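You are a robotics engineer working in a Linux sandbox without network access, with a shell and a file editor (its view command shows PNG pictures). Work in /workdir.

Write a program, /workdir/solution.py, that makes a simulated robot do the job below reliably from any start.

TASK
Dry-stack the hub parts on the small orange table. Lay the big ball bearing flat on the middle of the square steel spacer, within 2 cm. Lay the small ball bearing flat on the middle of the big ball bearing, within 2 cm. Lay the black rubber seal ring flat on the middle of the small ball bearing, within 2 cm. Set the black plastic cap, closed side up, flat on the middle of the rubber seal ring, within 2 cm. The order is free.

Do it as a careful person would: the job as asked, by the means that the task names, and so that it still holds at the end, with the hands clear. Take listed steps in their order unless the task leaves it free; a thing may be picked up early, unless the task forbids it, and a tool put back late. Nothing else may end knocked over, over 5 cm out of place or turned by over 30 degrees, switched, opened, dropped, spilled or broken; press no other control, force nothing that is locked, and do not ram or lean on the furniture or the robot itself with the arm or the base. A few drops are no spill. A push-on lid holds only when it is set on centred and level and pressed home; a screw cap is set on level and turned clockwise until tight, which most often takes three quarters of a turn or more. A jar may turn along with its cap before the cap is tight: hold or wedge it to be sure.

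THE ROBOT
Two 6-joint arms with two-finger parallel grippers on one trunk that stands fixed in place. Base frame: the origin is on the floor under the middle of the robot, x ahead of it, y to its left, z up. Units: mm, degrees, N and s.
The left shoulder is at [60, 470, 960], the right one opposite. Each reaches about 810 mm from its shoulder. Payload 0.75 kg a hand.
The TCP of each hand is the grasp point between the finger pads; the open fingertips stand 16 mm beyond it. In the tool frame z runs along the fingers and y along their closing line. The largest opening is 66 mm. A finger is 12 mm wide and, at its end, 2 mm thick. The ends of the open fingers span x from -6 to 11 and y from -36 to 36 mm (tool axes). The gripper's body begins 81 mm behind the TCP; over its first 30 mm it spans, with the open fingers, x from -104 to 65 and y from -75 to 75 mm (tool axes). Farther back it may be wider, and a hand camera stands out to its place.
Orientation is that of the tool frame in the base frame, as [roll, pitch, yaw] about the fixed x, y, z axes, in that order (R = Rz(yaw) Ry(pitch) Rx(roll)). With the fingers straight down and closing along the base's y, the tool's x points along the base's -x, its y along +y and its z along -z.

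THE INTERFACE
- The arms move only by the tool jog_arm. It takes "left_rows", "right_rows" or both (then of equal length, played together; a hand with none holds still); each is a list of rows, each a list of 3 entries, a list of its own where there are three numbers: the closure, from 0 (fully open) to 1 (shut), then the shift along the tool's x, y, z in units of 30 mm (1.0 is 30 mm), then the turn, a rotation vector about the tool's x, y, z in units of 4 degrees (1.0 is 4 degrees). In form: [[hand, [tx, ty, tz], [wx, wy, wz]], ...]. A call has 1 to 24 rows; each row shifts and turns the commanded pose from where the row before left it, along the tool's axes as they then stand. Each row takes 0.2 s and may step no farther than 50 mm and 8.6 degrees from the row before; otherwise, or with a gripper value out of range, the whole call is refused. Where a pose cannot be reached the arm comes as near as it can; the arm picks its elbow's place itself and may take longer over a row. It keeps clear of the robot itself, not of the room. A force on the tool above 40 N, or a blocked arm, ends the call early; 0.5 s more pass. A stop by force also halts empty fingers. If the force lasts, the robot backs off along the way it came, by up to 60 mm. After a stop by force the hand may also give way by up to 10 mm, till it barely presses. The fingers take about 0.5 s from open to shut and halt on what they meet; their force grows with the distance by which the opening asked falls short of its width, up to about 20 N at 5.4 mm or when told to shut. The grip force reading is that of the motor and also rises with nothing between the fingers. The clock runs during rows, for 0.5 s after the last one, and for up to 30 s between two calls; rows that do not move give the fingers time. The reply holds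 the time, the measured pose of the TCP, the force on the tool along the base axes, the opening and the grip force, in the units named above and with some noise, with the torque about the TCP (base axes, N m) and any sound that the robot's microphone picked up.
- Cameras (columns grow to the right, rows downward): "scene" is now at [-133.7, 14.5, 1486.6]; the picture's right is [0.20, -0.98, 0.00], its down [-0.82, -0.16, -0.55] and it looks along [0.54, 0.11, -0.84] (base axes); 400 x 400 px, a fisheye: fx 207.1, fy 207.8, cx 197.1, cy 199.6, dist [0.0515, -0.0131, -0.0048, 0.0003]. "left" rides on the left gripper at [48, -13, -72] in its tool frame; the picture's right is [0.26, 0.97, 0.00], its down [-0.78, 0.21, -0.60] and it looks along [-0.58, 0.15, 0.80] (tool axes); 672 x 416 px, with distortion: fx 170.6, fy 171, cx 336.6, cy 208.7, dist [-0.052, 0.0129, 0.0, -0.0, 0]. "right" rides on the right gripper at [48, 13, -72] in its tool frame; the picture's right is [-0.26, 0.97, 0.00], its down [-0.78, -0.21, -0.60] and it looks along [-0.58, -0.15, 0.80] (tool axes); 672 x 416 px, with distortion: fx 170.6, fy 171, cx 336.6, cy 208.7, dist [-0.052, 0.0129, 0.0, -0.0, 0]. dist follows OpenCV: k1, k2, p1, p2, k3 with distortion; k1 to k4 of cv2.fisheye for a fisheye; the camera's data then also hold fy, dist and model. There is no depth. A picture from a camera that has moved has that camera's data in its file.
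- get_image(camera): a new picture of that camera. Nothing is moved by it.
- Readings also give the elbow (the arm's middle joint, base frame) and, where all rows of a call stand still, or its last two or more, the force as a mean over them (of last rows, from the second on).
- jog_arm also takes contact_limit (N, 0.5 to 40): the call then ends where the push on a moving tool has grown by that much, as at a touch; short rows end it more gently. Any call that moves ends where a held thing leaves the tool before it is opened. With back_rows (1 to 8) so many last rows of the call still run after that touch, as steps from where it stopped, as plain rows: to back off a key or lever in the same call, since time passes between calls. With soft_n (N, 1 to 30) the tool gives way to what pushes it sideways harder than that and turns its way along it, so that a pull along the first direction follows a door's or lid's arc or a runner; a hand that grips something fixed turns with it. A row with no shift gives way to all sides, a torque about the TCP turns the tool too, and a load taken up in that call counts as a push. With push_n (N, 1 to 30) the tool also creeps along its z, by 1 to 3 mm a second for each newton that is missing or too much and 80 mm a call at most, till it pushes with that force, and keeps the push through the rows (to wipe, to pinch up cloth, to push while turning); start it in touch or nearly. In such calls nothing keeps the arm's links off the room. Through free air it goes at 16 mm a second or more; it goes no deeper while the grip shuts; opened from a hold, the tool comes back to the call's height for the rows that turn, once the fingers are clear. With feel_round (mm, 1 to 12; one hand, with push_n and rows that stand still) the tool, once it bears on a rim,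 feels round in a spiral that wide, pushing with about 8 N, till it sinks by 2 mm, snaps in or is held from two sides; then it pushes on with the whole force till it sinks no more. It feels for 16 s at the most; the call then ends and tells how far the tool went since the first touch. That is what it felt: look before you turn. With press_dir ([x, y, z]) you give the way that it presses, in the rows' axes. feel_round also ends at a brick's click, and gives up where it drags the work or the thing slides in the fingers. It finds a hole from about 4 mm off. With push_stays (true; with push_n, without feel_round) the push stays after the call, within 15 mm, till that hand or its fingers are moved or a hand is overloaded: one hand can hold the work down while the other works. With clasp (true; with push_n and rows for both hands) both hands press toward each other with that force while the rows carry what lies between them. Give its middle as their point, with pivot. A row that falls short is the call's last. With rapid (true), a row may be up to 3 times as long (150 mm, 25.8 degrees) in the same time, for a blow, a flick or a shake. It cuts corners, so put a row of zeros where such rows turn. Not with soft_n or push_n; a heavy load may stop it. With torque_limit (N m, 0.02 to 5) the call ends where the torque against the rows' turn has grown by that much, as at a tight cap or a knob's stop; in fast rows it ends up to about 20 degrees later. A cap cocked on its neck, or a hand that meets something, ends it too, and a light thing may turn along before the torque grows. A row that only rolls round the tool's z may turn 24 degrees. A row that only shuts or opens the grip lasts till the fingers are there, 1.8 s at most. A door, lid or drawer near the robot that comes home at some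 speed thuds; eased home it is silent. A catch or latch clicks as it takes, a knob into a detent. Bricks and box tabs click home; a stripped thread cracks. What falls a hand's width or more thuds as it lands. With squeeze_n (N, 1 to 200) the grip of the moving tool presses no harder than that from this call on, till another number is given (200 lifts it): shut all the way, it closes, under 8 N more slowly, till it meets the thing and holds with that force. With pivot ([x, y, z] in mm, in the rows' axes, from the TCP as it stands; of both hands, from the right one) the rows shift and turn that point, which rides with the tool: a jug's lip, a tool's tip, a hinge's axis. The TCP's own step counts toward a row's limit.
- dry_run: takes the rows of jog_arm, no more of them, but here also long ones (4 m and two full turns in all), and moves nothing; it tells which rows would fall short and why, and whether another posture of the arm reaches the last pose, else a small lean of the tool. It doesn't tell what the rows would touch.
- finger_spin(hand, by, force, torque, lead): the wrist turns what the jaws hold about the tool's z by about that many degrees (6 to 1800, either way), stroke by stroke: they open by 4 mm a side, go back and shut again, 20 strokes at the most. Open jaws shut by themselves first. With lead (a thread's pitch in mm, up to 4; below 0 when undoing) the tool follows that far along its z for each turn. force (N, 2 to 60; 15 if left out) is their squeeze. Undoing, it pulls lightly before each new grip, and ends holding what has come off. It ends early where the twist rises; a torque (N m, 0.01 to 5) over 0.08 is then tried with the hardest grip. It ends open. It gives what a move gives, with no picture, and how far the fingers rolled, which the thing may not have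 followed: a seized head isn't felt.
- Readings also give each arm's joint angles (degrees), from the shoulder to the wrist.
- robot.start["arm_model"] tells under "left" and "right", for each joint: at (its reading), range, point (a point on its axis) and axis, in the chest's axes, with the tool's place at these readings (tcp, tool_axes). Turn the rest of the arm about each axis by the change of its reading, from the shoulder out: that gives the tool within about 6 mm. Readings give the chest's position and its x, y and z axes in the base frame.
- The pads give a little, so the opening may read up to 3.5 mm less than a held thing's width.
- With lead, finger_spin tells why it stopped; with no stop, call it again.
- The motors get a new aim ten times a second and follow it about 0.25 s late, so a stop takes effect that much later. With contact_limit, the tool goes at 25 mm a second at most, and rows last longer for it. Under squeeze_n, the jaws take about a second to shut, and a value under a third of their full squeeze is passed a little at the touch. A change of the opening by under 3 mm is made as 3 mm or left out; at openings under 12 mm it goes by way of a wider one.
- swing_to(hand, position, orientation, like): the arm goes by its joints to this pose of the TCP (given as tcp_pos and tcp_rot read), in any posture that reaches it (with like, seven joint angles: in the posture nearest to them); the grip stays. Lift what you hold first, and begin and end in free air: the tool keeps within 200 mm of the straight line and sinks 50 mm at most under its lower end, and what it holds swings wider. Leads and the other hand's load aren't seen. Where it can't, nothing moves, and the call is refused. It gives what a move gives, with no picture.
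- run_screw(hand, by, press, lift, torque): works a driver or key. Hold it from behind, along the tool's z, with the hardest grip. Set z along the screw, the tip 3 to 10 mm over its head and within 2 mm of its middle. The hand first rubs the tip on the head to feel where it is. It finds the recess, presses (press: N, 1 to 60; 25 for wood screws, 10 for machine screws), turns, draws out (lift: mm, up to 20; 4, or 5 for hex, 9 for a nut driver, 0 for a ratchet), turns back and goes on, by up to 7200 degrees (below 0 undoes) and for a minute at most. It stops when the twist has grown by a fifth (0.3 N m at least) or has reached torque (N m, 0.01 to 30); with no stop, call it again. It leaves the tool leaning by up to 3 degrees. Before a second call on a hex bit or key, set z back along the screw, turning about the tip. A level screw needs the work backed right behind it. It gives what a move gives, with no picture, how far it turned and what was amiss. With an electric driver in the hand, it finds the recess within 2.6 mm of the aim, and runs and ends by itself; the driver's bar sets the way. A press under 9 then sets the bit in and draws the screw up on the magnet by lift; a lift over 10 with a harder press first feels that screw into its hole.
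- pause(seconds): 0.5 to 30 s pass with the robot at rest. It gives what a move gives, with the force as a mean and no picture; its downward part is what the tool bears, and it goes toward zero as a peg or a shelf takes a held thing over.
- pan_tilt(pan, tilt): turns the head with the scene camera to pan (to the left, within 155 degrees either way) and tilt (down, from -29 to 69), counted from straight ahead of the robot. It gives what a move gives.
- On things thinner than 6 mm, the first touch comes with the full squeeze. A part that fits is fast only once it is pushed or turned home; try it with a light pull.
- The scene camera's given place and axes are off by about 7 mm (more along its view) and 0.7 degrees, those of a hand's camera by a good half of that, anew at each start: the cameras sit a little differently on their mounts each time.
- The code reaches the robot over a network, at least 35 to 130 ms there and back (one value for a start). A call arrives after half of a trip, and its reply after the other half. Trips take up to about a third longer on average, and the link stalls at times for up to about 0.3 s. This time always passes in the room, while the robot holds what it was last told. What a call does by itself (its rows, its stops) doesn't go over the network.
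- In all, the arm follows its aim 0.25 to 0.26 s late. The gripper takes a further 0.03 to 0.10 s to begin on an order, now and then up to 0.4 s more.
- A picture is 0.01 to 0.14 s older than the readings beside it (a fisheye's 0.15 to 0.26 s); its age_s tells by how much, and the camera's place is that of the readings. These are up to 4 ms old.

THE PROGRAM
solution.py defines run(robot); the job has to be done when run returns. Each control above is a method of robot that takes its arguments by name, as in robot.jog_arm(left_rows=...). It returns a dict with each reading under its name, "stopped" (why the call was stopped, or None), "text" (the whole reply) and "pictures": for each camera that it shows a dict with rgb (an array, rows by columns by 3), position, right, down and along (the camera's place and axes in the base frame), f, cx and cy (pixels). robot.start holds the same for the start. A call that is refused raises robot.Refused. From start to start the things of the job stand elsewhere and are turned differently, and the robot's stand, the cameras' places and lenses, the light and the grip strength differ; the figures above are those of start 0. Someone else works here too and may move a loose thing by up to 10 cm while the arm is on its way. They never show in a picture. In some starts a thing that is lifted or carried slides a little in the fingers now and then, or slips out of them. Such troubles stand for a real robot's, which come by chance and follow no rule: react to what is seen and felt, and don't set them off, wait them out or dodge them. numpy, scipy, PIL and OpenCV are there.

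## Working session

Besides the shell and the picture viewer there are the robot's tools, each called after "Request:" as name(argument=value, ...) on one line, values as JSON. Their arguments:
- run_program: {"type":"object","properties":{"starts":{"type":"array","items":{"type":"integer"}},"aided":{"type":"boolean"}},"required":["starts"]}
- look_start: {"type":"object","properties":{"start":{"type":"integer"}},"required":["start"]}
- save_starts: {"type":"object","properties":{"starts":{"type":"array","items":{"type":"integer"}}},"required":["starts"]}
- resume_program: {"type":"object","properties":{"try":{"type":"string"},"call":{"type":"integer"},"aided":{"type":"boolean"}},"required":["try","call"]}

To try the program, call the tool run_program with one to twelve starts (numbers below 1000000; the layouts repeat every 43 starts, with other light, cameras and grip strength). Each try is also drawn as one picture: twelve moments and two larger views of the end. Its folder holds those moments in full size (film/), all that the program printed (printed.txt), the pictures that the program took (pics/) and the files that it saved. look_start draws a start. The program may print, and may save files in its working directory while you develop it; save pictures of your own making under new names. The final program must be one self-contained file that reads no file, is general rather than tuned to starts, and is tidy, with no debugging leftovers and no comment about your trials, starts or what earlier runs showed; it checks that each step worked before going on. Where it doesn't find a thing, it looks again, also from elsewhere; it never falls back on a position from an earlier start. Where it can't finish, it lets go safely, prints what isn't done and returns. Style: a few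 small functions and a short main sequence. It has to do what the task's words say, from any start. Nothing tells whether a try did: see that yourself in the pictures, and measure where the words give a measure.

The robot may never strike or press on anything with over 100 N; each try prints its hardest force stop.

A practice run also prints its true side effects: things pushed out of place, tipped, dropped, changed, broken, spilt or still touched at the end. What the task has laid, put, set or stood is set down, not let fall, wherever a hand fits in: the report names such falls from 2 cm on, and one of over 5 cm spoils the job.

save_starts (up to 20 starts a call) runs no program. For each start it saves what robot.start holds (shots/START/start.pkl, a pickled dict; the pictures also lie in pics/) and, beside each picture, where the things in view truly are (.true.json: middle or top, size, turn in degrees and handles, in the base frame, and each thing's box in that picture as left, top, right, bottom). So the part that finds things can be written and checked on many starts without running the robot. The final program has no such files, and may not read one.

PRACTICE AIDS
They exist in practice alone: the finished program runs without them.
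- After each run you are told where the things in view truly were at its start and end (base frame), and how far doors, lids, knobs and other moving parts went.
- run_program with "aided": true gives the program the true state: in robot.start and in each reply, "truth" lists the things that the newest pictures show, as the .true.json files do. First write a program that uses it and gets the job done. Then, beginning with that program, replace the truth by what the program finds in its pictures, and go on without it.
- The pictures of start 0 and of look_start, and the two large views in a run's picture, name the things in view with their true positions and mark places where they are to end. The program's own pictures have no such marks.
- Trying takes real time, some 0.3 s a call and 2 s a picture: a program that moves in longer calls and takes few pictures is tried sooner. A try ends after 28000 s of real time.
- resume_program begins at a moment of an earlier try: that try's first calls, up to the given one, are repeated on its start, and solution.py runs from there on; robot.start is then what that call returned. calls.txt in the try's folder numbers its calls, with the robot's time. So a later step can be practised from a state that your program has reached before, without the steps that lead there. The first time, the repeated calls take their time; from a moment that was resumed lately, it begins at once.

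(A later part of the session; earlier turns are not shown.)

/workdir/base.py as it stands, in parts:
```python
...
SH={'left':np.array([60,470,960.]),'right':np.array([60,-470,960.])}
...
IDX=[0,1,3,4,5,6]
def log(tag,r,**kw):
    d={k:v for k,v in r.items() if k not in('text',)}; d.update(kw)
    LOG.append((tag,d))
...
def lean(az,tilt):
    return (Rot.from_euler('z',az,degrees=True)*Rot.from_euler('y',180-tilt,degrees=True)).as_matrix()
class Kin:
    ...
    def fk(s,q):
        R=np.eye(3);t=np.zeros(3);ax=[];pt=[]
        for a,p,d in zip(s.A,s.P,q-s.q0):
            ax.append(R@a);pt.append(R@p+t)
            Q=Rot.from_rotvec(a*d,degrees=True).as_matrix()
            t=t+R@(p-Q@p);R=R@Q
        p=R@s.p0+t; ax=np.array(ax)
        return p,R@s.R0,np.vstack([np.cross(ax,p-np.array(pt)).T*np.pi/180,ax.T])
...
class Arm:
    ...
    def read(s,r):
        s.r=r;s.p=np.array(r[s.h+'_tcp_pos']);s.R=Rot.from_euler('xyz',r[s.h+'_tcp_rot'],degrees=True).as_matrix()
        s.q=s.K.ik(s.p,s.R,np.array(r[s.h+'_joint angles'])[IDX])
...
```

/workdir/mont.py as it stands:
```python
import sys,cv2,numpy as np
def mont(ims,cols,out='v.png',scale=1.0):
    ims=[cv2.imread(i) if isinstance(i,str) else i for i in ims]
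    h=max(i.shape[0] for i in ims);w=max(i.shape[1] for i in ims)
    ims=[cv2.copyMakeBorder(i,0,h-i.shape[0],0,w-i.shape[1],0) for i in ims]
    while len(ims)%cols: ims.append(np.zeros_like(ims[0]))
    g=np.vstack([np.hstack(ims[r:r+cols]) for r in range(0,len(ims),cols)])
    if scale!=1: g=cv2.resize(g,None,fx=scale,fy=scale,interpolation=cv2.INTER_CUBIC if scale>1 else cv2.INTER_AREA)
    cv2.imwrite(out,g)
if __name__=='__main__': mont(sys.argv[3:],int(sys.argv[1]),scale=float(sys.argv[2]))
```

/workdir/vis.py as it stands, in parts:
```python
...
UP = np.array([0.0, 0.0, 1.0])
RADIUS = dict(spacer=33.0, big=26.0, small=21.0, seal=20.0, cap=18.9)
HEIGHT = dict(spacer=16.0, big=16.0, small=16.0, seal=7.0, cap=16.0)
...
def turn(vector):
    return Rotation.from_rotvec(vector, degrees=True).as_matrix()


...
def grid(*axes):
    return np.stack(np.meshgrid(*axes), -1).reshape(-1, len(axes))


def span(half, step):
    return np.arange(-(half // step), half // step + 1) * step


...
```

View /workdir/v.png

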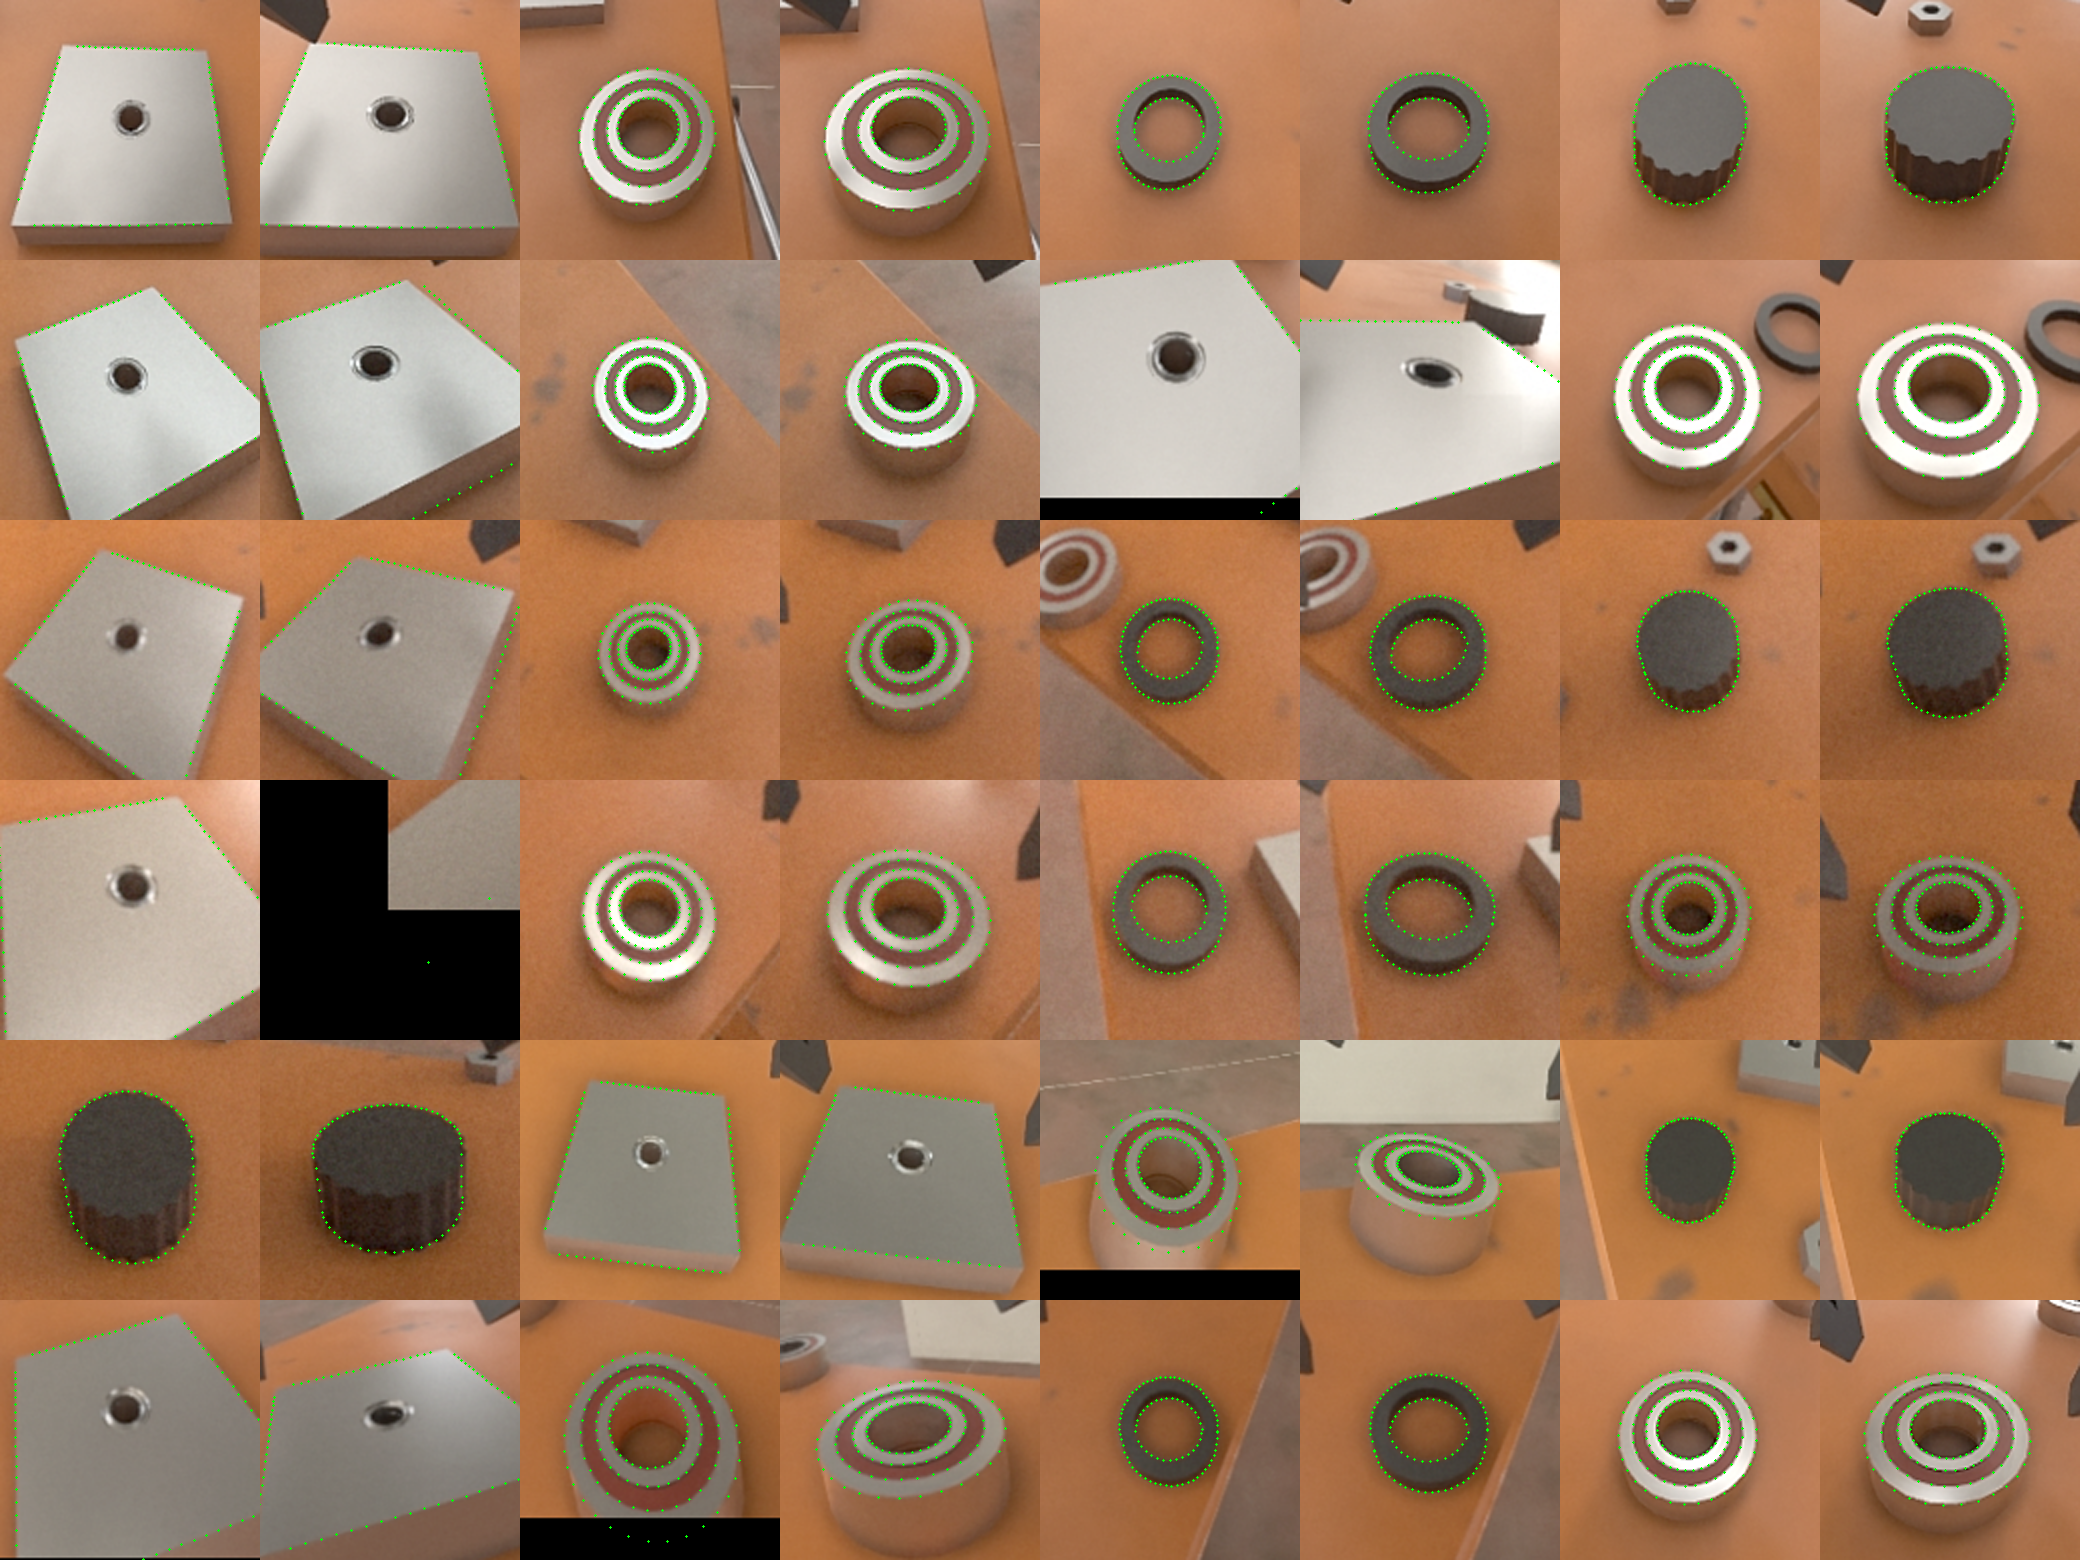

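```bash
cd /workdir; cat > a2.py <<'E'
from base import *
rows=[]
for s in (0,2,7,13,15,18):
    st=pickle.load(open(f'shots/{s}/start.pkl','rb'))
    L=pickle.load(open(f'runs/006_start{s}/log.pkl','rb'));last=None
    for t,r in L:
        if 'left_tcp_pos' not in r: continue
        h=r['hand']
        if t=='go':
            K=Kin(st['arm_model'][h])
            q=np.array(r[h+'_joint angles'])[IDX];q0=np.array(last[h+'_joint angles'])[IDX]
            p=K.fk(q)[0]; R=K.fk(q)[1]
            rows.append((s,h,q,q-q0,q-r['qc'],np.hypot(*(p-SH[h])[:2]),np.degrees(np.arccos(-R[2,2])),p-r[h+'_tcp_pos']))
        last=r
print('fk resid',np.std([r[7] for r in rows],0))
for j in range(6):
  for sg in (1,-1):
    S=[r for r in rows if r[3][j]*sg>(.15 if j in(0,3,5) else .5)]
    if len(S)<4: continue
    d=np.array([r[4][j] for r in S]);X=np.array([[1,(r[5]-600)/100] for r in S])
    c=np.linalg.lstsq(X,d,rcond=None)[0]
    print(j,sg,len(S),c,'sd',(d-X@c).std().round(2),'by arm',[float(np.mean([e for e,r in zip(d-X@c,S) if r[:2]==(s,h)] or [np.nan]).round(2)) for s in (0,2,7,13,15,18) for h in SH])
E
python3 a2.py
```

```text
fk resid [0.26 0.23 0.37]
0 1 19 [-0.08 -0.  ] sd 0.08 by arm [0.04, 0.05, 0.17, -0.08, 0.01, nan, -0.06, 0.01, 0.0, -0.0, 0.07, -0.09]
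0 -1 13 [0.05 0.01] sd 0.1 by arm [0.09, 0.07, 0.09, -0.03, -0.01, 0.02, -0.03, nan, -0.03, -0.22, 0.16, -0.07]
1 1 29 [0.43 0.08] sd 0.55 by arm [0.33, -0.09, -0.02, -0.13, 0.21, -0.2, -0.23, -0.48, 0.68, -0.19, 0.24, nan]
1 -1 36 [2.7  0.33] sd 0.32 by arm [0.16, 0.02, 0.05, 0.18, 0.18, 0.17, 0.04, -0.21, 0.18, -0.26, -0.22, -0.16]
2 1 37 [-0.1  -0.04] sd 0.52 by arm [-0.04, 0.24, 0.03, -0.47, 0.02, -0.21, -0.08, 0.22, -0.21, 0.32, 0.11, 0.18]
2 -1 48 [ 0.76 -0.22] sd 0.73 by arm [-0.11, 0.16, 0.01, 0.23, -0.54, 0.21, 0.27, 0.45, -0.66, -0.11, 0.07, -0.02]
3 1 22 [-0.   -0.01] sd 0.13 by arm [0.04, 0.2, -0.01, 0.0, 0.02, -0.01, -0.03, 0.0, -0.16, -0.05, -0.01, 0.11]
3 -1 23 [0.04 0.05] sd 0.1 by arm [-0.05, 0.07, 0.12, -0.05, -0.06, 0.05, -0.03, -0.08, -0.2, 0.05, 0.14, 0.14]
4 1 37 [-0.01  0.18] sd 0.5 by arm [0.09, -0.14, -0.01, -0.1, 0.32, -0.18, -0.24, -0.19, 0.87, 0.06, 0.04, -0.12]
4 -1 43 [0.38 0.07] sd 0.4 by arm [0.05, -0.03, -0.07, 0.28, 0.11, -0.06, 0.14, -0.08, 0.05, -0.36, -0.16, -0.05]
5 1 21 [-0.02  0.03] sd 0.13 by arm [-0.0, -0.07, nan, 0.05, -0.05, 0.14, -0.01, nan, -0.01, -0.16, 0.11, 0.1]
5 -1 27 [0.03 0.03] sd 0.15 by arm [0.03, 0.09, 0.11, 0.1, -0.11, 0.04, -0.1, 0.08, 0.08, -0.07, -0.03, -0.08]
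```

```bash
cd /workdir; cat > surv.py <<'E'


# ---------------------------------------------------------------- the head camera's survey

def table_mask(rgb):
    red, green, blue = cv2.GaussianBlur(rgb.astype(np.float32), (0, 0), 1).transpose(2, 0, 1) + 1
    orange = (red - blue) / (red + blue) * (green > 0.33 * red) * (green < 0.7 * red) * (red > 25)
    mask = orange > 0.78 * np.percentile(orange, 99.3)
    mask = cv2.morphologyEx(mask.astype(np.uint8), cv2.MORPH_OPEN, np.ones((3, 3)))
    count, labels, stats, _ = cv2.connectedComponentsWithStats(mask, connectivity=4)
    return labels == 1 + stats[1:, cv2.CC_STAT_AREA].argmax() if count > 1 else mask > 0


def stencil(name, yaw, lean):
    """The part's look from above, at its top face, with its side swept along lean."""
    x, y = turn(UP * yaw)[:2, :2] @ grid(span(55, CELL / 2), span(55, CELL / 2)).T
    shape = 0
    for t in np.linspace(0, 1 if name in BLACK else 0, 4):
        dx, dy = turn(UP * yaw)[:2, :2] @ lean * t * HEIGHT[name]
        r = np.maximum(abs(x), abs(y)) if name == "spacer" else np.hypot(x - dx, y - dy)
        shape = np.maximum(shape, (r < RADIUS[name]) * (r > BORE[name]))
    side = int(round(len(x) ** 0.5))
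    blurred = cv2.GaussianBlur(shape.reshape(side, side).astype(np.float32), (0, 0), 6 / CELL)
    frame = np.hypot(x, y).reshape(side, side) < RADIUS[name] * (1.3 if name == "spacer" else 1) + 10
    return blurred[::2, ::2], frame[::2, ::2].astype(np.float32)
E
cat > t5.py <<'E'
import pickle,cv2,numpy as np
from mont import mont
exec(open('vis.py').read()+open('surv.py').read())
ims=[]
for s in (0,2,7,13,15,18):
    L=pickle.load(open(f'runs/006_start{s}/log.pkl','rb'))
    rgb=[r for t,r in L if t=='scene'][0]['pictures']['scene']['rgb']
    m=table_mask(rgb); f=rgb.astype(float); t=np.median(f[m],0); print(t,m.sum())
    S=(f[...,2]-f[...,0]*t[2]/t[0])/t[0]; K=1-f[...,0]/t[0]
    for a in (m*1.,S*1.5+.1,K*.9+.1):
        ims.append(cv2.cvtColor(np.clip(a*255,0,255).astype('uint8'),cv2.COLOR_GRAY2BGR)[150:280,125:275])
mont(ims,6,scale=2)
E
python3 t5.py
```

```text
[141.  83.  52.] 5844
[151.  81.  42.] 4465
[100.  51.  22.] 5253
[143.  73.  30.] 6255
[107.  55.  24.] 5346
[89. 44. 18.] 5163
```

View /workdir/v.png

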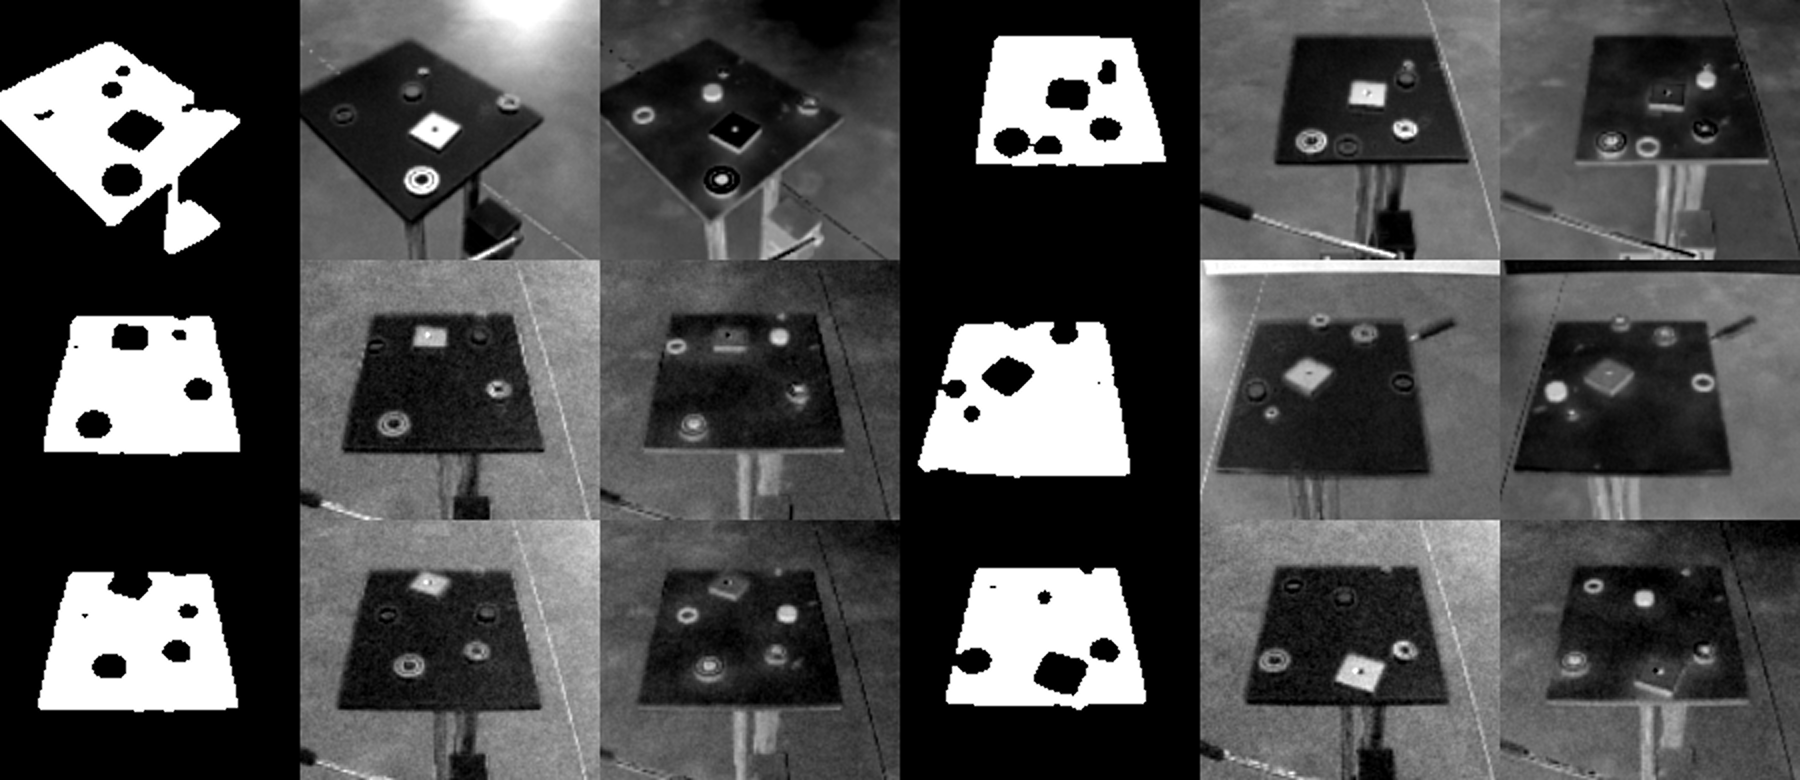

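```bash
cd /workdir; ls; echo; cat base.py; echo ------; cat vis.py; echo ------; cat surv.py
```

```text
a1.py
a2.py
base.py
dump.py
e1.py
e2.py
e3.py
kin.py
lay.py
mont.py
pics
runs
shots
solution.py
start0
surv.py
t1.py
t2.py
t3.py
t4.py
t5.py
tips.pkl
v.png
v2.png
vis.py

import numpy as np, pickle, cv2
from scipy.spatial.transform import Rotation as Rot
np.set_printoptions(precision=2,suppress=True,linewidth=200)
SH={'left':np.array([60,470,960.]),'right':np.array([60,-470,960.])}
LOG=[]
IDX=[0,1,3,4,5,6]
def log(tag,r,**kw):
    d={k:v for k,v in r.items() if k not in('text',)}; d.update(kw)
    LOG.append((tag,d))
def save():
    pickle.dump(LOG,open('log.pkl','wb'))
def lean(az,tilt):
    return (Rot.from_euler('z',az,degrees=True)*Rot.from_euler('y',180-tilt,degrees=True)).as_matrix()
class Kin:
    def __init__(s,m,chest=(0,0,960)):
        s.q0=np.array(m['at'])[IDX]; s.P=np.array(m['point'])[IDX]+chest; s.A=np.array(m['axis'])[IDX]; s.A/=np.linalg.norm(s.A,axis=1)[:,None]
        s.p0=np.array(m['tcp'])+chest; s.R0=Rot.from_matrix(np.array(m['tool_axes']).T).as_matrix()
    def fk(s,q):
        R=np.eye(3);t=np.zeros(3);ax=[];pt=[]
        for a,p,d in zip(s.A,s.P,q-s.q0):
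            ax.append(R@a);pt.append(R@p+t)
            Q=Rot.from_rotvec(a*d,degrees=True).as_matrix()
            t=t+R@(p-Q@p);R=R@Q
        p=R@s.p0+t; ax=np.array(ax)
        return p,R@s.R0,np.vstack([np.cross(ax,p-np.array(pt)).T*np.pi/180,ax.T])
    def ik(s,p,R,q):
        q=np.array(q,float)
        for i in range(30):
            p1,R1,J=s.fk(q); e=np.r_[p-p1,Rot.from_matrix(R@R1.T).as_rotvec(degrees=True)]
            d=np.linalg.solve(J.T@J+1e-4*np.eye(6),J.T@e); q+=d*min(1,15/max(abs(d).max(),1e-9))
            if abs(d).max()<1e-4:break
        return q
class Arm:
    def __init__(s,robot,h):
        s.robot=robot;s.h=h;s.K=Kin(robot.start['arm_model'][h]);s.read(robot.start);s.cp=s.p.copy();s.cR=s.R.copy();s.c=0.
        s.qc=s.q.copy()
        s.lo=np.array([-.2,-.5,-.6,-.2,-.27,-.15]); s.hi=np.array([.15,1.8,.7,.2,.4,.2])
    def read(s,r):
        s.r=r;s.p=np.array(r[s.h+'_tcp_pos']);s.R=Rot.from_euler('xyz',r[s.h+'_tcp_rot'],degrees=True).as_matrix()
        s.q=s.K.ik(s.p,s.R,np.array(r[s.h+'_joint angles'])[IDX])
    def rows(s,p,R,step=30,turn=7):
        w=Rot.from_matrix(s.cR.T@R).as_rotvec(degrees=True); d=p-s.cp
        n=int(max(1,np.ceil(np.linalg.norm(d)/step),np.ceil(np.linalg.norm(w)/turn)))
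        out=[]
        for i in range(n):
            out.append([s.c,list(s.cR.T@d/n/30),list(w/n/4)])
            s.cR=s.cR@Rot.from_rotvec(w/n,degrees=True).as_matrix()
        s.cp=np.array(p,float)
        return out
    def play(s,rows,**kw):
        for i in range(0,len(rows),24):
            r=s.robot.jog_arm(**{s.h+'_rows':rows[i:i+24]},**kw); s.read(r)
        return r
    def raw(s,p,R=None,step=30,tag='raw',**kw):
        r=s.play(s.rows(np.array(p,float),s.cR if R is None else R,step),**kw); log(tag,r,hand=s.h); s.qc=s.K.ik(s.cp,s.cR,s.q); s.tR=s.cR; return r
    def go(s,p,R=None,step=30,tag='go',**kw):
        R=s.tR if R is None else R; s.tR=R; p=np.array(p,float)
        q0=s.q.copy(); qt=s.K.ik(p,R,s.q); dq=qt-q0
        mid=(s.lo+s.hi)/2; half=(s.hi-s.lo)/2
        edge=mid-half*np.clip(dq/.08,-1,1)
        rows=s.rows(*s.K.fk(q0-mid-(edge-mid)*.7)[:2])
        s.qc=qt-edge
        rows+=s.rows(*s.K.fk(s.qc)[:2],step)
        r=s.play(rows+[[s.c,[0,0,0],[0,0,0]]],**kw)
        d=s.q-s.qc; m=s.q-q0
        log(tag,r,hand=s.h,q0=q0,q=s.q.copy(),qc=s.qc.copy(),target=p)
        g=np.where(abs(m)>.3,.7,np.where(abs(dq)>.08,.5,0))
        s.lo=np.where(dq>0,s.lo+g*(d-s.lo),s.lo); s.hi=np.where(dq<0,s.hi+g*(d-s.hi),s.hi)
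        e=Rot.from_matrix(s.R@R.T).as_rotvec(degrees=True)
        print(tag,s.h,r['clock'],p.round(1),'err',(s.p-p).round(1),'rot',e.round(1),'dq',dq,'d',d,r['stopped'] or '')
        return r
    def pic(s,tag='pic',cam=None):
        r=s.robot.get_image(camera=cam or s.h); log(tag,r,hand=s.h); return r
def truth(r,th={}):
    for t in r.get('truth',[]):
        n=t['name']
        if n=='ball bearing': n='big' if t['size'][0]>47 else 'small'
        n={'drilled spacer':'spacer','oil seal':'seal','gear oil can cap':'cap','m-twelve nut':'nut'}.get(n,n)
        th[n]=np.array(t['centre'])
    return th
def azim(h,c): return np.degrees(np.arctan2(c[1]-SH[h][1],c[0]-SH[h][0]))
def swing(a,p,R,tag='swing'):
    p=np.array(p,float); h=a.h
    az=azim(h,p); q=a.K.ik(p,R,[abs(az),20,60,0,70,0])
    t0=a.r['clock']
    r=a.robot.swing_to(hand=h,position=list(p),orientation=list(Rot.from_matrix(R).as_euler('xyz',degrees=True)),like=list(np.insert(q,2,0)))
    q0=a.q; a.read(r); a.cp=p; a.cR=a.tR=R; a.qc=q; log(tag,r,hand=h)
    print(tag,h,r['clock'],p.round(1),'err',(a.p-p).round(1),'dq',q-q0,'d',a.q-q,r['stopped'] or '')
def need(h,c,z):
    d=np.hypot(*(c-SH[h])[:2])
    for t in range(0,70):
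        a=np.radians(t)
        if np.hypot(d-200*np.sin(a),200*np.cos(a)+z-960)<598: return t
    return 99
------
import cv2
import numpy as np
from scipy.spatial.transform import Rotation

UP = np.array([0.0, 0.0, 1.0])
RADIUS = dict(spacer=33.0, big=26.0, small=21.0, seal=20.0, cap=18.9)
HEIGHT = dict(spacer=16.0, big=16.0, small=16.0, seal=7.0, cap=16.0)
RINGS = dict(big=(26.0, 20.7, 15.9, 11.8), small=(21.0, 16.3, 12.7, 9.2))
SEAL_BORE = 14.0


def turn(vector):
    return Rotation.from_rotvec(vector, degrees=True).as_matrix()


class View:
    """A picture with its camera's place, and the two shades that the parts show in."""

    def __init__(self, picture):
        self.data = picture
        self.eye = np.array(picture["position"], float)
        self.axes = np.array([picture[key] for key in ("right", "down", "along")], float)
        rgb = cv2.GaussianBlur(picture["rgb"].astype(np.float32), (0, 0), 0.7)
        red, blue = rgb[..., 0], rgb[..., 2]
        self.shades = dict(steel=blue - 0.5 * red, black=0.4 * blue - red, level=red + 15)

    def pixels(self, points):
        p = (points - self.eye) @ self.axes.T
        xy = p[..., :2] / np.maximum(p[..., 2:], 1.0)
        r = np.linalg.norm(xy, axis=-1, keepdims=True) + 1e-9
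        k = self.data["dist"]
        if self.data["model"] == "fisheye":
            a = np.arctan(r)
            xy = xy / r * a * np.polyval([*k[::-1], 1], a * a)
        else:
            xy = xy * np.polyval([k[4], k[1], k[0], 1], r * r)
        return xy * [self.data["f"], self.data["fy"]] + [self.data["cx"], self.data["cy"]]

    def sample(self, shade, pixels):
        grid = pixels.reshape(-1, pixels.shape[-2], 2).astype(np.float32)
        parts = [cv2.remap(self.shades[shade], grid[i:i + 30000], None, cv2.INTER_LINEAR, borderMode=cv2.BORDER_REPLICATE)
                 for i in range(0, len(grid), 30000)]
        return np.concatenate(parts).reshape(pixels.shape[:-1])

    def contrast(self, shade, inner, outer):
        level = np.maximum(self.sample("level", inner), self.sample("level", outer))
        return np.tanh((self.sample(shade, inner) - self.sample(shade, outer)) / (0.2 * level))


def circle(radius, z, inward, count=36):
    a = np.linspace(0, 2 * np.pi, count, endpoint=False)
    radial = np.c_[np.cos(a), np.sin(a), 0 * a]
    return np.stack([radial * radius + z * UP, np.cross(UP, radial), -inward * radial], 1)


def line(a, b, inside, count):
    a, b = np.array(a, float), np.array(b, float)
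    return np.array([[a + t * (b - a), (b - a) / np.linalg.norm(b - a), inside] for t in np.linspace(0.1, 0.9, count)])


def outline(name, eye):
    """Rows of (point, tangent, way into the part) on the edges seen from eye, from the part's foot."""
    r, h = RADIUS[name], HEIGHT[name]
    if name == "spacer":
        side = line([r, -r, h], [r, r, h], [-1, 0, 0], 20)
        return np.concatenate([side @ turn(UP * a).T for a in (0, 90, 180, 270)])
    if name in RINGS:
        return np.concatenate([circle(ring, h, (-1) ** i) for i, ring in enumerate(RINGS[name])])
    top, foot = circle(r, h, 1, 60), circle(r, 0, 1, 60)
    near = top[:, 2] @ eye < -r
    edges = [top[~near], foot[near]]
    for i in np.flatnonzero(near != np.roll(near, 1)):
        edges.append(line(foot[i, 0], top[i, 0], top[i, 2], int(h / 3)))
    if name == "seal":
        for z in (0, h):
            rim = circle(SEAL_BORE, z, -1)
            other = eye + (rim[:, 0] - eye) * (h - z - eye[2]) / (z - eye[2])
            edges.append(rim[np.hypot(*other[:, :2].T) < SEAL_BORE])
    return np.concatenate(edges)


def finger_outline():
    edges = []
    for s in (-1, 1):
        a, b = np.array([8.4, 33.4 * s, 16]), np.array([-2.0, 33.4 * s, 16])
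        edges += [line(a, b, [0, s, 0], 8), line(a, a + 14 * np.array([0.17, 0.536 * s, -1]), [-1, 0, 0], 12),
                  line(b, b + 14 * np.array([-0.356, 0.096 * s, -1]), [1, 0, 0], 12)]
    return np.concatenate(edges)


def normals(view, edges):
    at = view.pixels(edges[:, 0])
    along = view.pixels(edges[:, 0] + 0.1 * edges[:, 1]) - at
    across = along[:, ::-1] * [1, -1] / np.linalg.norm(along, axis=1, keepdims=True)
    inward = ((view.pixels(edges[:, 0] + 0.1 * edges[:, 2]) - at) * across).sum(1)
    return at, across * np.sign(inward)[:, None]


def placed(edges, rotation, place):
    edges = edges @ rotation.T
    edges[:, 0] += place
    return edges


def search(view, shade, edges, shifts):
    """How well the edges match at each shift."""
    edges = edges[::2]
    inner, outer = (view.pixels(shifts[:, None] + edges[:, 0] + s * edges[:, 2]) for s in (2, -2))
    return view.contrast(shade, inner, outer).mean(1)


def refine(view, shade, model, start, spread):
    """Draws model(x) onto the picture's edges; gives x and the share of the edges that match."""
    x, free = np.array(start, float), np.eye(len(start))
    for reach in (4, 4, 3, 3, 2, 2, 1.5, 1.5):
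        at, across = normals(view, model(x))
        steps = np.arange(-reach, reach + 0.01, 0.125)
        probe = at[:, None] + steps[:, None] * across[:, None]
        inner, outer = probe + 0.7 * across[:, None], probe - 0.7 * across[:, None]
        rise = view.sample(shade, inner) - view.sample(shade, outer)
        best = rise.argmax(1)
        gap = steps[best]
        weight = np.clip(2 * view.contrast(shade, inner, outer)[np.arange(len(best)), best], 0, 1) * (abs(gap) < reach)
        slope = np.array([((view.pixels(model(x + 0.01 * e)[:, 0]) - at) * across).sum(1) * 100 for e in free]).T
        step = 0 * x
        for _ in range(5):
            w = weight / (1 + ((gap - slope @ step) / (0.25 * reach)) ** 2) ** 2
            step = np.linalg.solve(slope.T * w @ slope + free / np.square(spread), slope.T * w @ gap + (start - x) / np.square(spread))
        x += step
    return x, float(np.mean(weight / (1 + (gap / 0.8) ** 4)))


def grid(*axes):
    return np.stack(np.meshgrid(*axes), -1).reshape(-1, len(axes))


def span(half, step):
    return np.arange(-(half // step), half // step + 1) * step


def shade_of(name):
    return "black" if name in ("seal", "cap") else "steel"


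def fit_part(view, name, guess, tilt, reach=30, depth=20):
    shade, base = shade_of(name), turn([*tilt, 0])
    edges = outline(name, base.T @ (view.eye - guess))
    places = guess + grid(span(reach, 2.5), span(reach, 2.5), span(depth, 6.5))
    yaws = np.arange(0, 90, 7.5) if name == "spacer" else [0]
    if name == "spacer":
        places = guess + grid(span(reach, 3.5), span(reach, 3.5), span(depth, 10))
    scores = np.array([search(view, shade, edges @ (base @ turn(UP * yaw)).T, places) for yaw in yaws])
    i, j = np.unravel_index(scores.argmax(), scores.shape)
    edges = outline(name, base.T @ (view.eye - places[j]))
    model = lambda x: placed(edges, turn([*x[3:5], 0]) @ turn(UP * x[5]), x[:3])
    x, match = refine(view, shade, model, [*places[j], *tilt, yaws[i]], [20, 20, 20, 6, 6, 20 if name == "spacer" else 0.01])
    return x, match, scores.max(), model(x)


def fit_mount(view, tcp, tool):
    edges = placed(finger_outline(), tool, tcp)
    shifts = grid(span(14, 1.5), span(14, 1.5), span(18, 3)) @ view.axes
    at, across = normals(view, edges)
    moved = view.pixels(shifts[:, None] + edges[:, 0])
    start = shifts[view.contrast("black", moved + 2 * across, moved - 2 * across).mean(1).argmax()]
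    x, match = refine(view, "black", lambda x: placed(edges, np.eye(3), x), start, [20] * 3)
    return tool.T @ (view.eye - x - tcp), match
------


# ---------------------------------------------------------------- the head camera's survey

def table_mask(rgb):
    red, green, blue = cv2.GaussianBlur(rgb.astype(np.float32), (0, 0), 1).transpose(2, 0, 1) + 1
    orange = (red - blue) / (red + blue) * (green > 0.33 * red) * (green < 0.7 * red) * (red > 25)
    mask = orange > 0.78 * np.percentile(orange, 99.3)
    mask = cv2.morphologyEx(mask.astype(np.uint8), cv2.MORPH_OPEN, np.ones((3, 3)))
    count, labels, stats, _ = cv2.connectedComponentsWithStats(mask, connectivity=4)
    return labels == 1 + stats[1:, cv2.CC_STAT_AREA].argmax() if count > 1 else mask > 0


def stencil(name, yaw, lean):
    """The part's look from above, at its top face, with its side swept along lean."""
    x, y = turn(UP * yaw)[:2, :2] @ grid(span(55, CELL / 2), span(55, CELL / 2)).T
    shape = 0
    for t in np.linspace(0, 1 if name in BLACK else 0, 4):
        dx, dy = turn(UP * yaw)[:2, :2] @ lean * t * HEIGHT[name]
        r = np.maximum(abs(x), abs(y)) if name == "spacer" else np.hypot(x - dx, y - dy)
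        shape = np.maximum(shape, (r < RADIUS[name]) * (r > BORE[name]))
    side = int(round(len(x) ** 0.5))
    blurred = cv2.GaussianBlur(shape.reshape(side, side).astype(np.float32), (0, 0), 6 / CELL)
    frame = np.hypot(x, y).reshape(side, side) < RADIUS[name] * (1.3 if name == "spacer" else 1) + 10
    return blurred[::2, ::2], frame[::2, ::2].astype(np.float32)
```

```bash
cd /workdir; cat lay.py mont.py t4.py e3.py; ls runs runs/006* | head -60
```

```text
import json,pickle,glob,sys,numpy as np
def truth(i):
    th={}
    for c in ['scene','left','right']:
        for t in json.load(open(f'shots/{i}/pics/000_{c}.true.json'))['things']:
            n=t['name']
            if n=='ball bearing': n='big' if t['size'][0]>47 else 'small'
            n={'drilled spacer':'spacer','oil seal':'seal','gear oil can cap':'cap','m-twelve nut':'nut','gearbox table':'table','gearbox jack lever':'lever'}.get(n,n)
            th[n]=t
    return th
if __name__=='__main__':
  for i in range(46):
    th=truth(i); o=f'{i:2d} '
    for n in ['spacer','big','small','seal','cap']:
        if n not in th: o+=f'{n} -- | ';continue
        c=np.array(th[n]['centre'])
        o+=f"{n[:3]} {c[0]:.0f},{c[1]:4.0f} L{np.hypot(c[0]-60,c[1]-470):.0f} R{np.hypot(c[0]-60,c[1]+470):.0f}| "
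    P=np.array([t['centre'][:2] for n,t in th.items() if n not in('table','lever')])
    D=np.linalg.norm(P[:,None]-P[None],axis=2)+np.eye(len(P))*1e3
    print(o,f'min{D.min():.0f}',{t['foot_top_z'][0] for t in th.values() if 'foot_top_z' in t},{t.get('tilt',0) for t in th.values()}, [n for n in th if n not in ('spacer','big','small','seal','cap','nut','table','lever')])
  print({(n,tuple(t.get('size',[]))) for i in range(46) for n,t in truth(i).items()})
import sys,cv2,numpy as np
def mont(ims,cols,out='v.png',scale=1.0):
    ims=[cv2.imread(i) if isinstance(i,str) else i for i in ims]
    h=max(i.shape[0] for i in ims);w=max(i.shape[1] for i in ims)
    ims=[cv2.copyMakeBorder(i,0,h-i.shape[0],0,w-i.shape[1],0) for i in ims]
    while len(ims)%cols: ims.append(np.zeros_like(ims[0]))
    g=np.vstack([np.hstack(ims[r:r+cols]) for r in range(0,len(ims),cols)])
    if scale!=1: g=cv2.resize(g,None,fx=scale,fy=scale,interpolation=cv2.INTER_CUBIC if scale>1 else cv2.INTER_AREA)
    cv2.imwrite(out,g)
if __name__=='__main__': mont(sys.argv[3:],int(sys.argv[1]),scale=float(sys.argv[2]))
import pickle,time
from vis import *
from base import truth
from mont import mont
np.set_printoptions(precision=1,suppress=True,linewidth=200)
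ims=[];ROWS=[]
def draw(v,edges,sz=130,k=3):
    px=v.pixels(edges[:,0]);c=px.mean(0).round().astype(int)
    im=cv2.copyMakeBorder((255*(v.data['rgb'][...,::-1]/255.)**.7).astype('uint8'),sz,sz,sz,sz,0)
    c=np.clip(c,0,[671,415]);o=c-sz//2
    im=cv2.resize(im[o[1]+sz:o[1]+2*sz,o[0]+sz:o[0]+2*sz],None,fx=k,fy=k,interpolation=cv2.INTER_CUBIC)
    for p in px: cv2.circle(im,tuple(np.clip(((p-o+.5)*k-.5),-1e4,1e4).round().astype(int)),1,(0,255,0),-1)
    return im[::-1,::-1].copy()
if __name__=='__main__':
 for s in (0,2,7,13,15,18):
    L=pickle.load(open(f'runs/006_start{s}/log.pkl','rb')); th={};M={}
    for t,r in L:
        truth(r,th)
        if 'clock' in r and 'left_tcp_pos' in r: last=r
        if not t.startswith(('hover','low')): continue
        n=t.split()[1];h=r['hand'];v=View(r['pictures'][h])
        p=np.array(last[h+'_tcp_pos']);R=Rotation.from_euler('xyz',last[h+'_tcp_rot'],degrees=True).as_matrix()
        m,q=fit_mount(v,p,R); M.setdefault(h,m)
        v.eye=p+R@M[h]
        c=th[n]*[1,1,0]+[0,0,985];t0=time.time()
        x,match,sc,e=fit_part(v,n,c,(0,0))
        az=np.arctan2(R[1,2],R[0,2]);Z=turn(UP*np.degrees(az))
        print(s,h[0],t.ljust(12),f'tilt{np.degrees(np.arccos(-R[2,2])):.0f}',m-M[h],f'{q:.2f} | {sc:.2f} {match:.2f}',Z.T@(x[:3]-c),Z.T@[*x[3:5],0],f'{time.time()-t0:.1f}')
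        ims.append(draw(v,e,k=2))
 mont(ims[:48],8)
def run(robot):
    A={h:Arm(robot,h) for h in SH}
    park=lambda h: swing(A[h],[300,SH[h][1]*.9,1200],lean(0,0))
    for h in ('right','left'):
        A[h].raw(A[h].p+[0,np.sign(SH[h][1])*60,40]); park(h)
    robot.pan_tilt(pan=0,tilt=40)
    th=truth(A['left'].pic('scene','scene'))
    for h in SH:
        a=A[h]; used=False
        for n in ('spacer','big','small','seal','cap'):
            c=th[n].copy(); c[2]=985
            t=need(h,c,1085)
            if t>52 or (n!='spacer' and np.linalg.norm(c-SH[h])>min(np.linalg.norm(c-s) for s in SH.values())): continue
            t=max(t,22); az=azim(h,c)
            swing(a,c+[0,0,100],lean(az,t)); a.go(c+[0,0,100]); truth(a.pic('hover '+n))
            a.go(c+[0,0,62],step=15); a.pic('low '+n); a.go(c+[0,0,100])
        park(h)
    save()
runs:
004_start1
005_start1
006_start0
006_start13
006_start15
006_start18
006_start2
006_start7

runs/006_start0:
calls.txt
film
film.png
log.pkl
pics
printed.txt
solution.py

runs/006_start13:
calls.txt
film
film.png
log.pkl
pics
printed.txt
solution.py

runs/006_start15:
calls.txt
film
film.png
log.pkl
pics
printed.txt
solution.py

runs/006_start18:
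calls.txt
film
film.png
log.pkl
pics
printed.txt
solution.py

runs/006_start2:
calls.txt
film
film.png
log.pkl
pics
printed.txt
solution.py

runs/006_start7:
calls.txt
film
film.png
log.pkl
```

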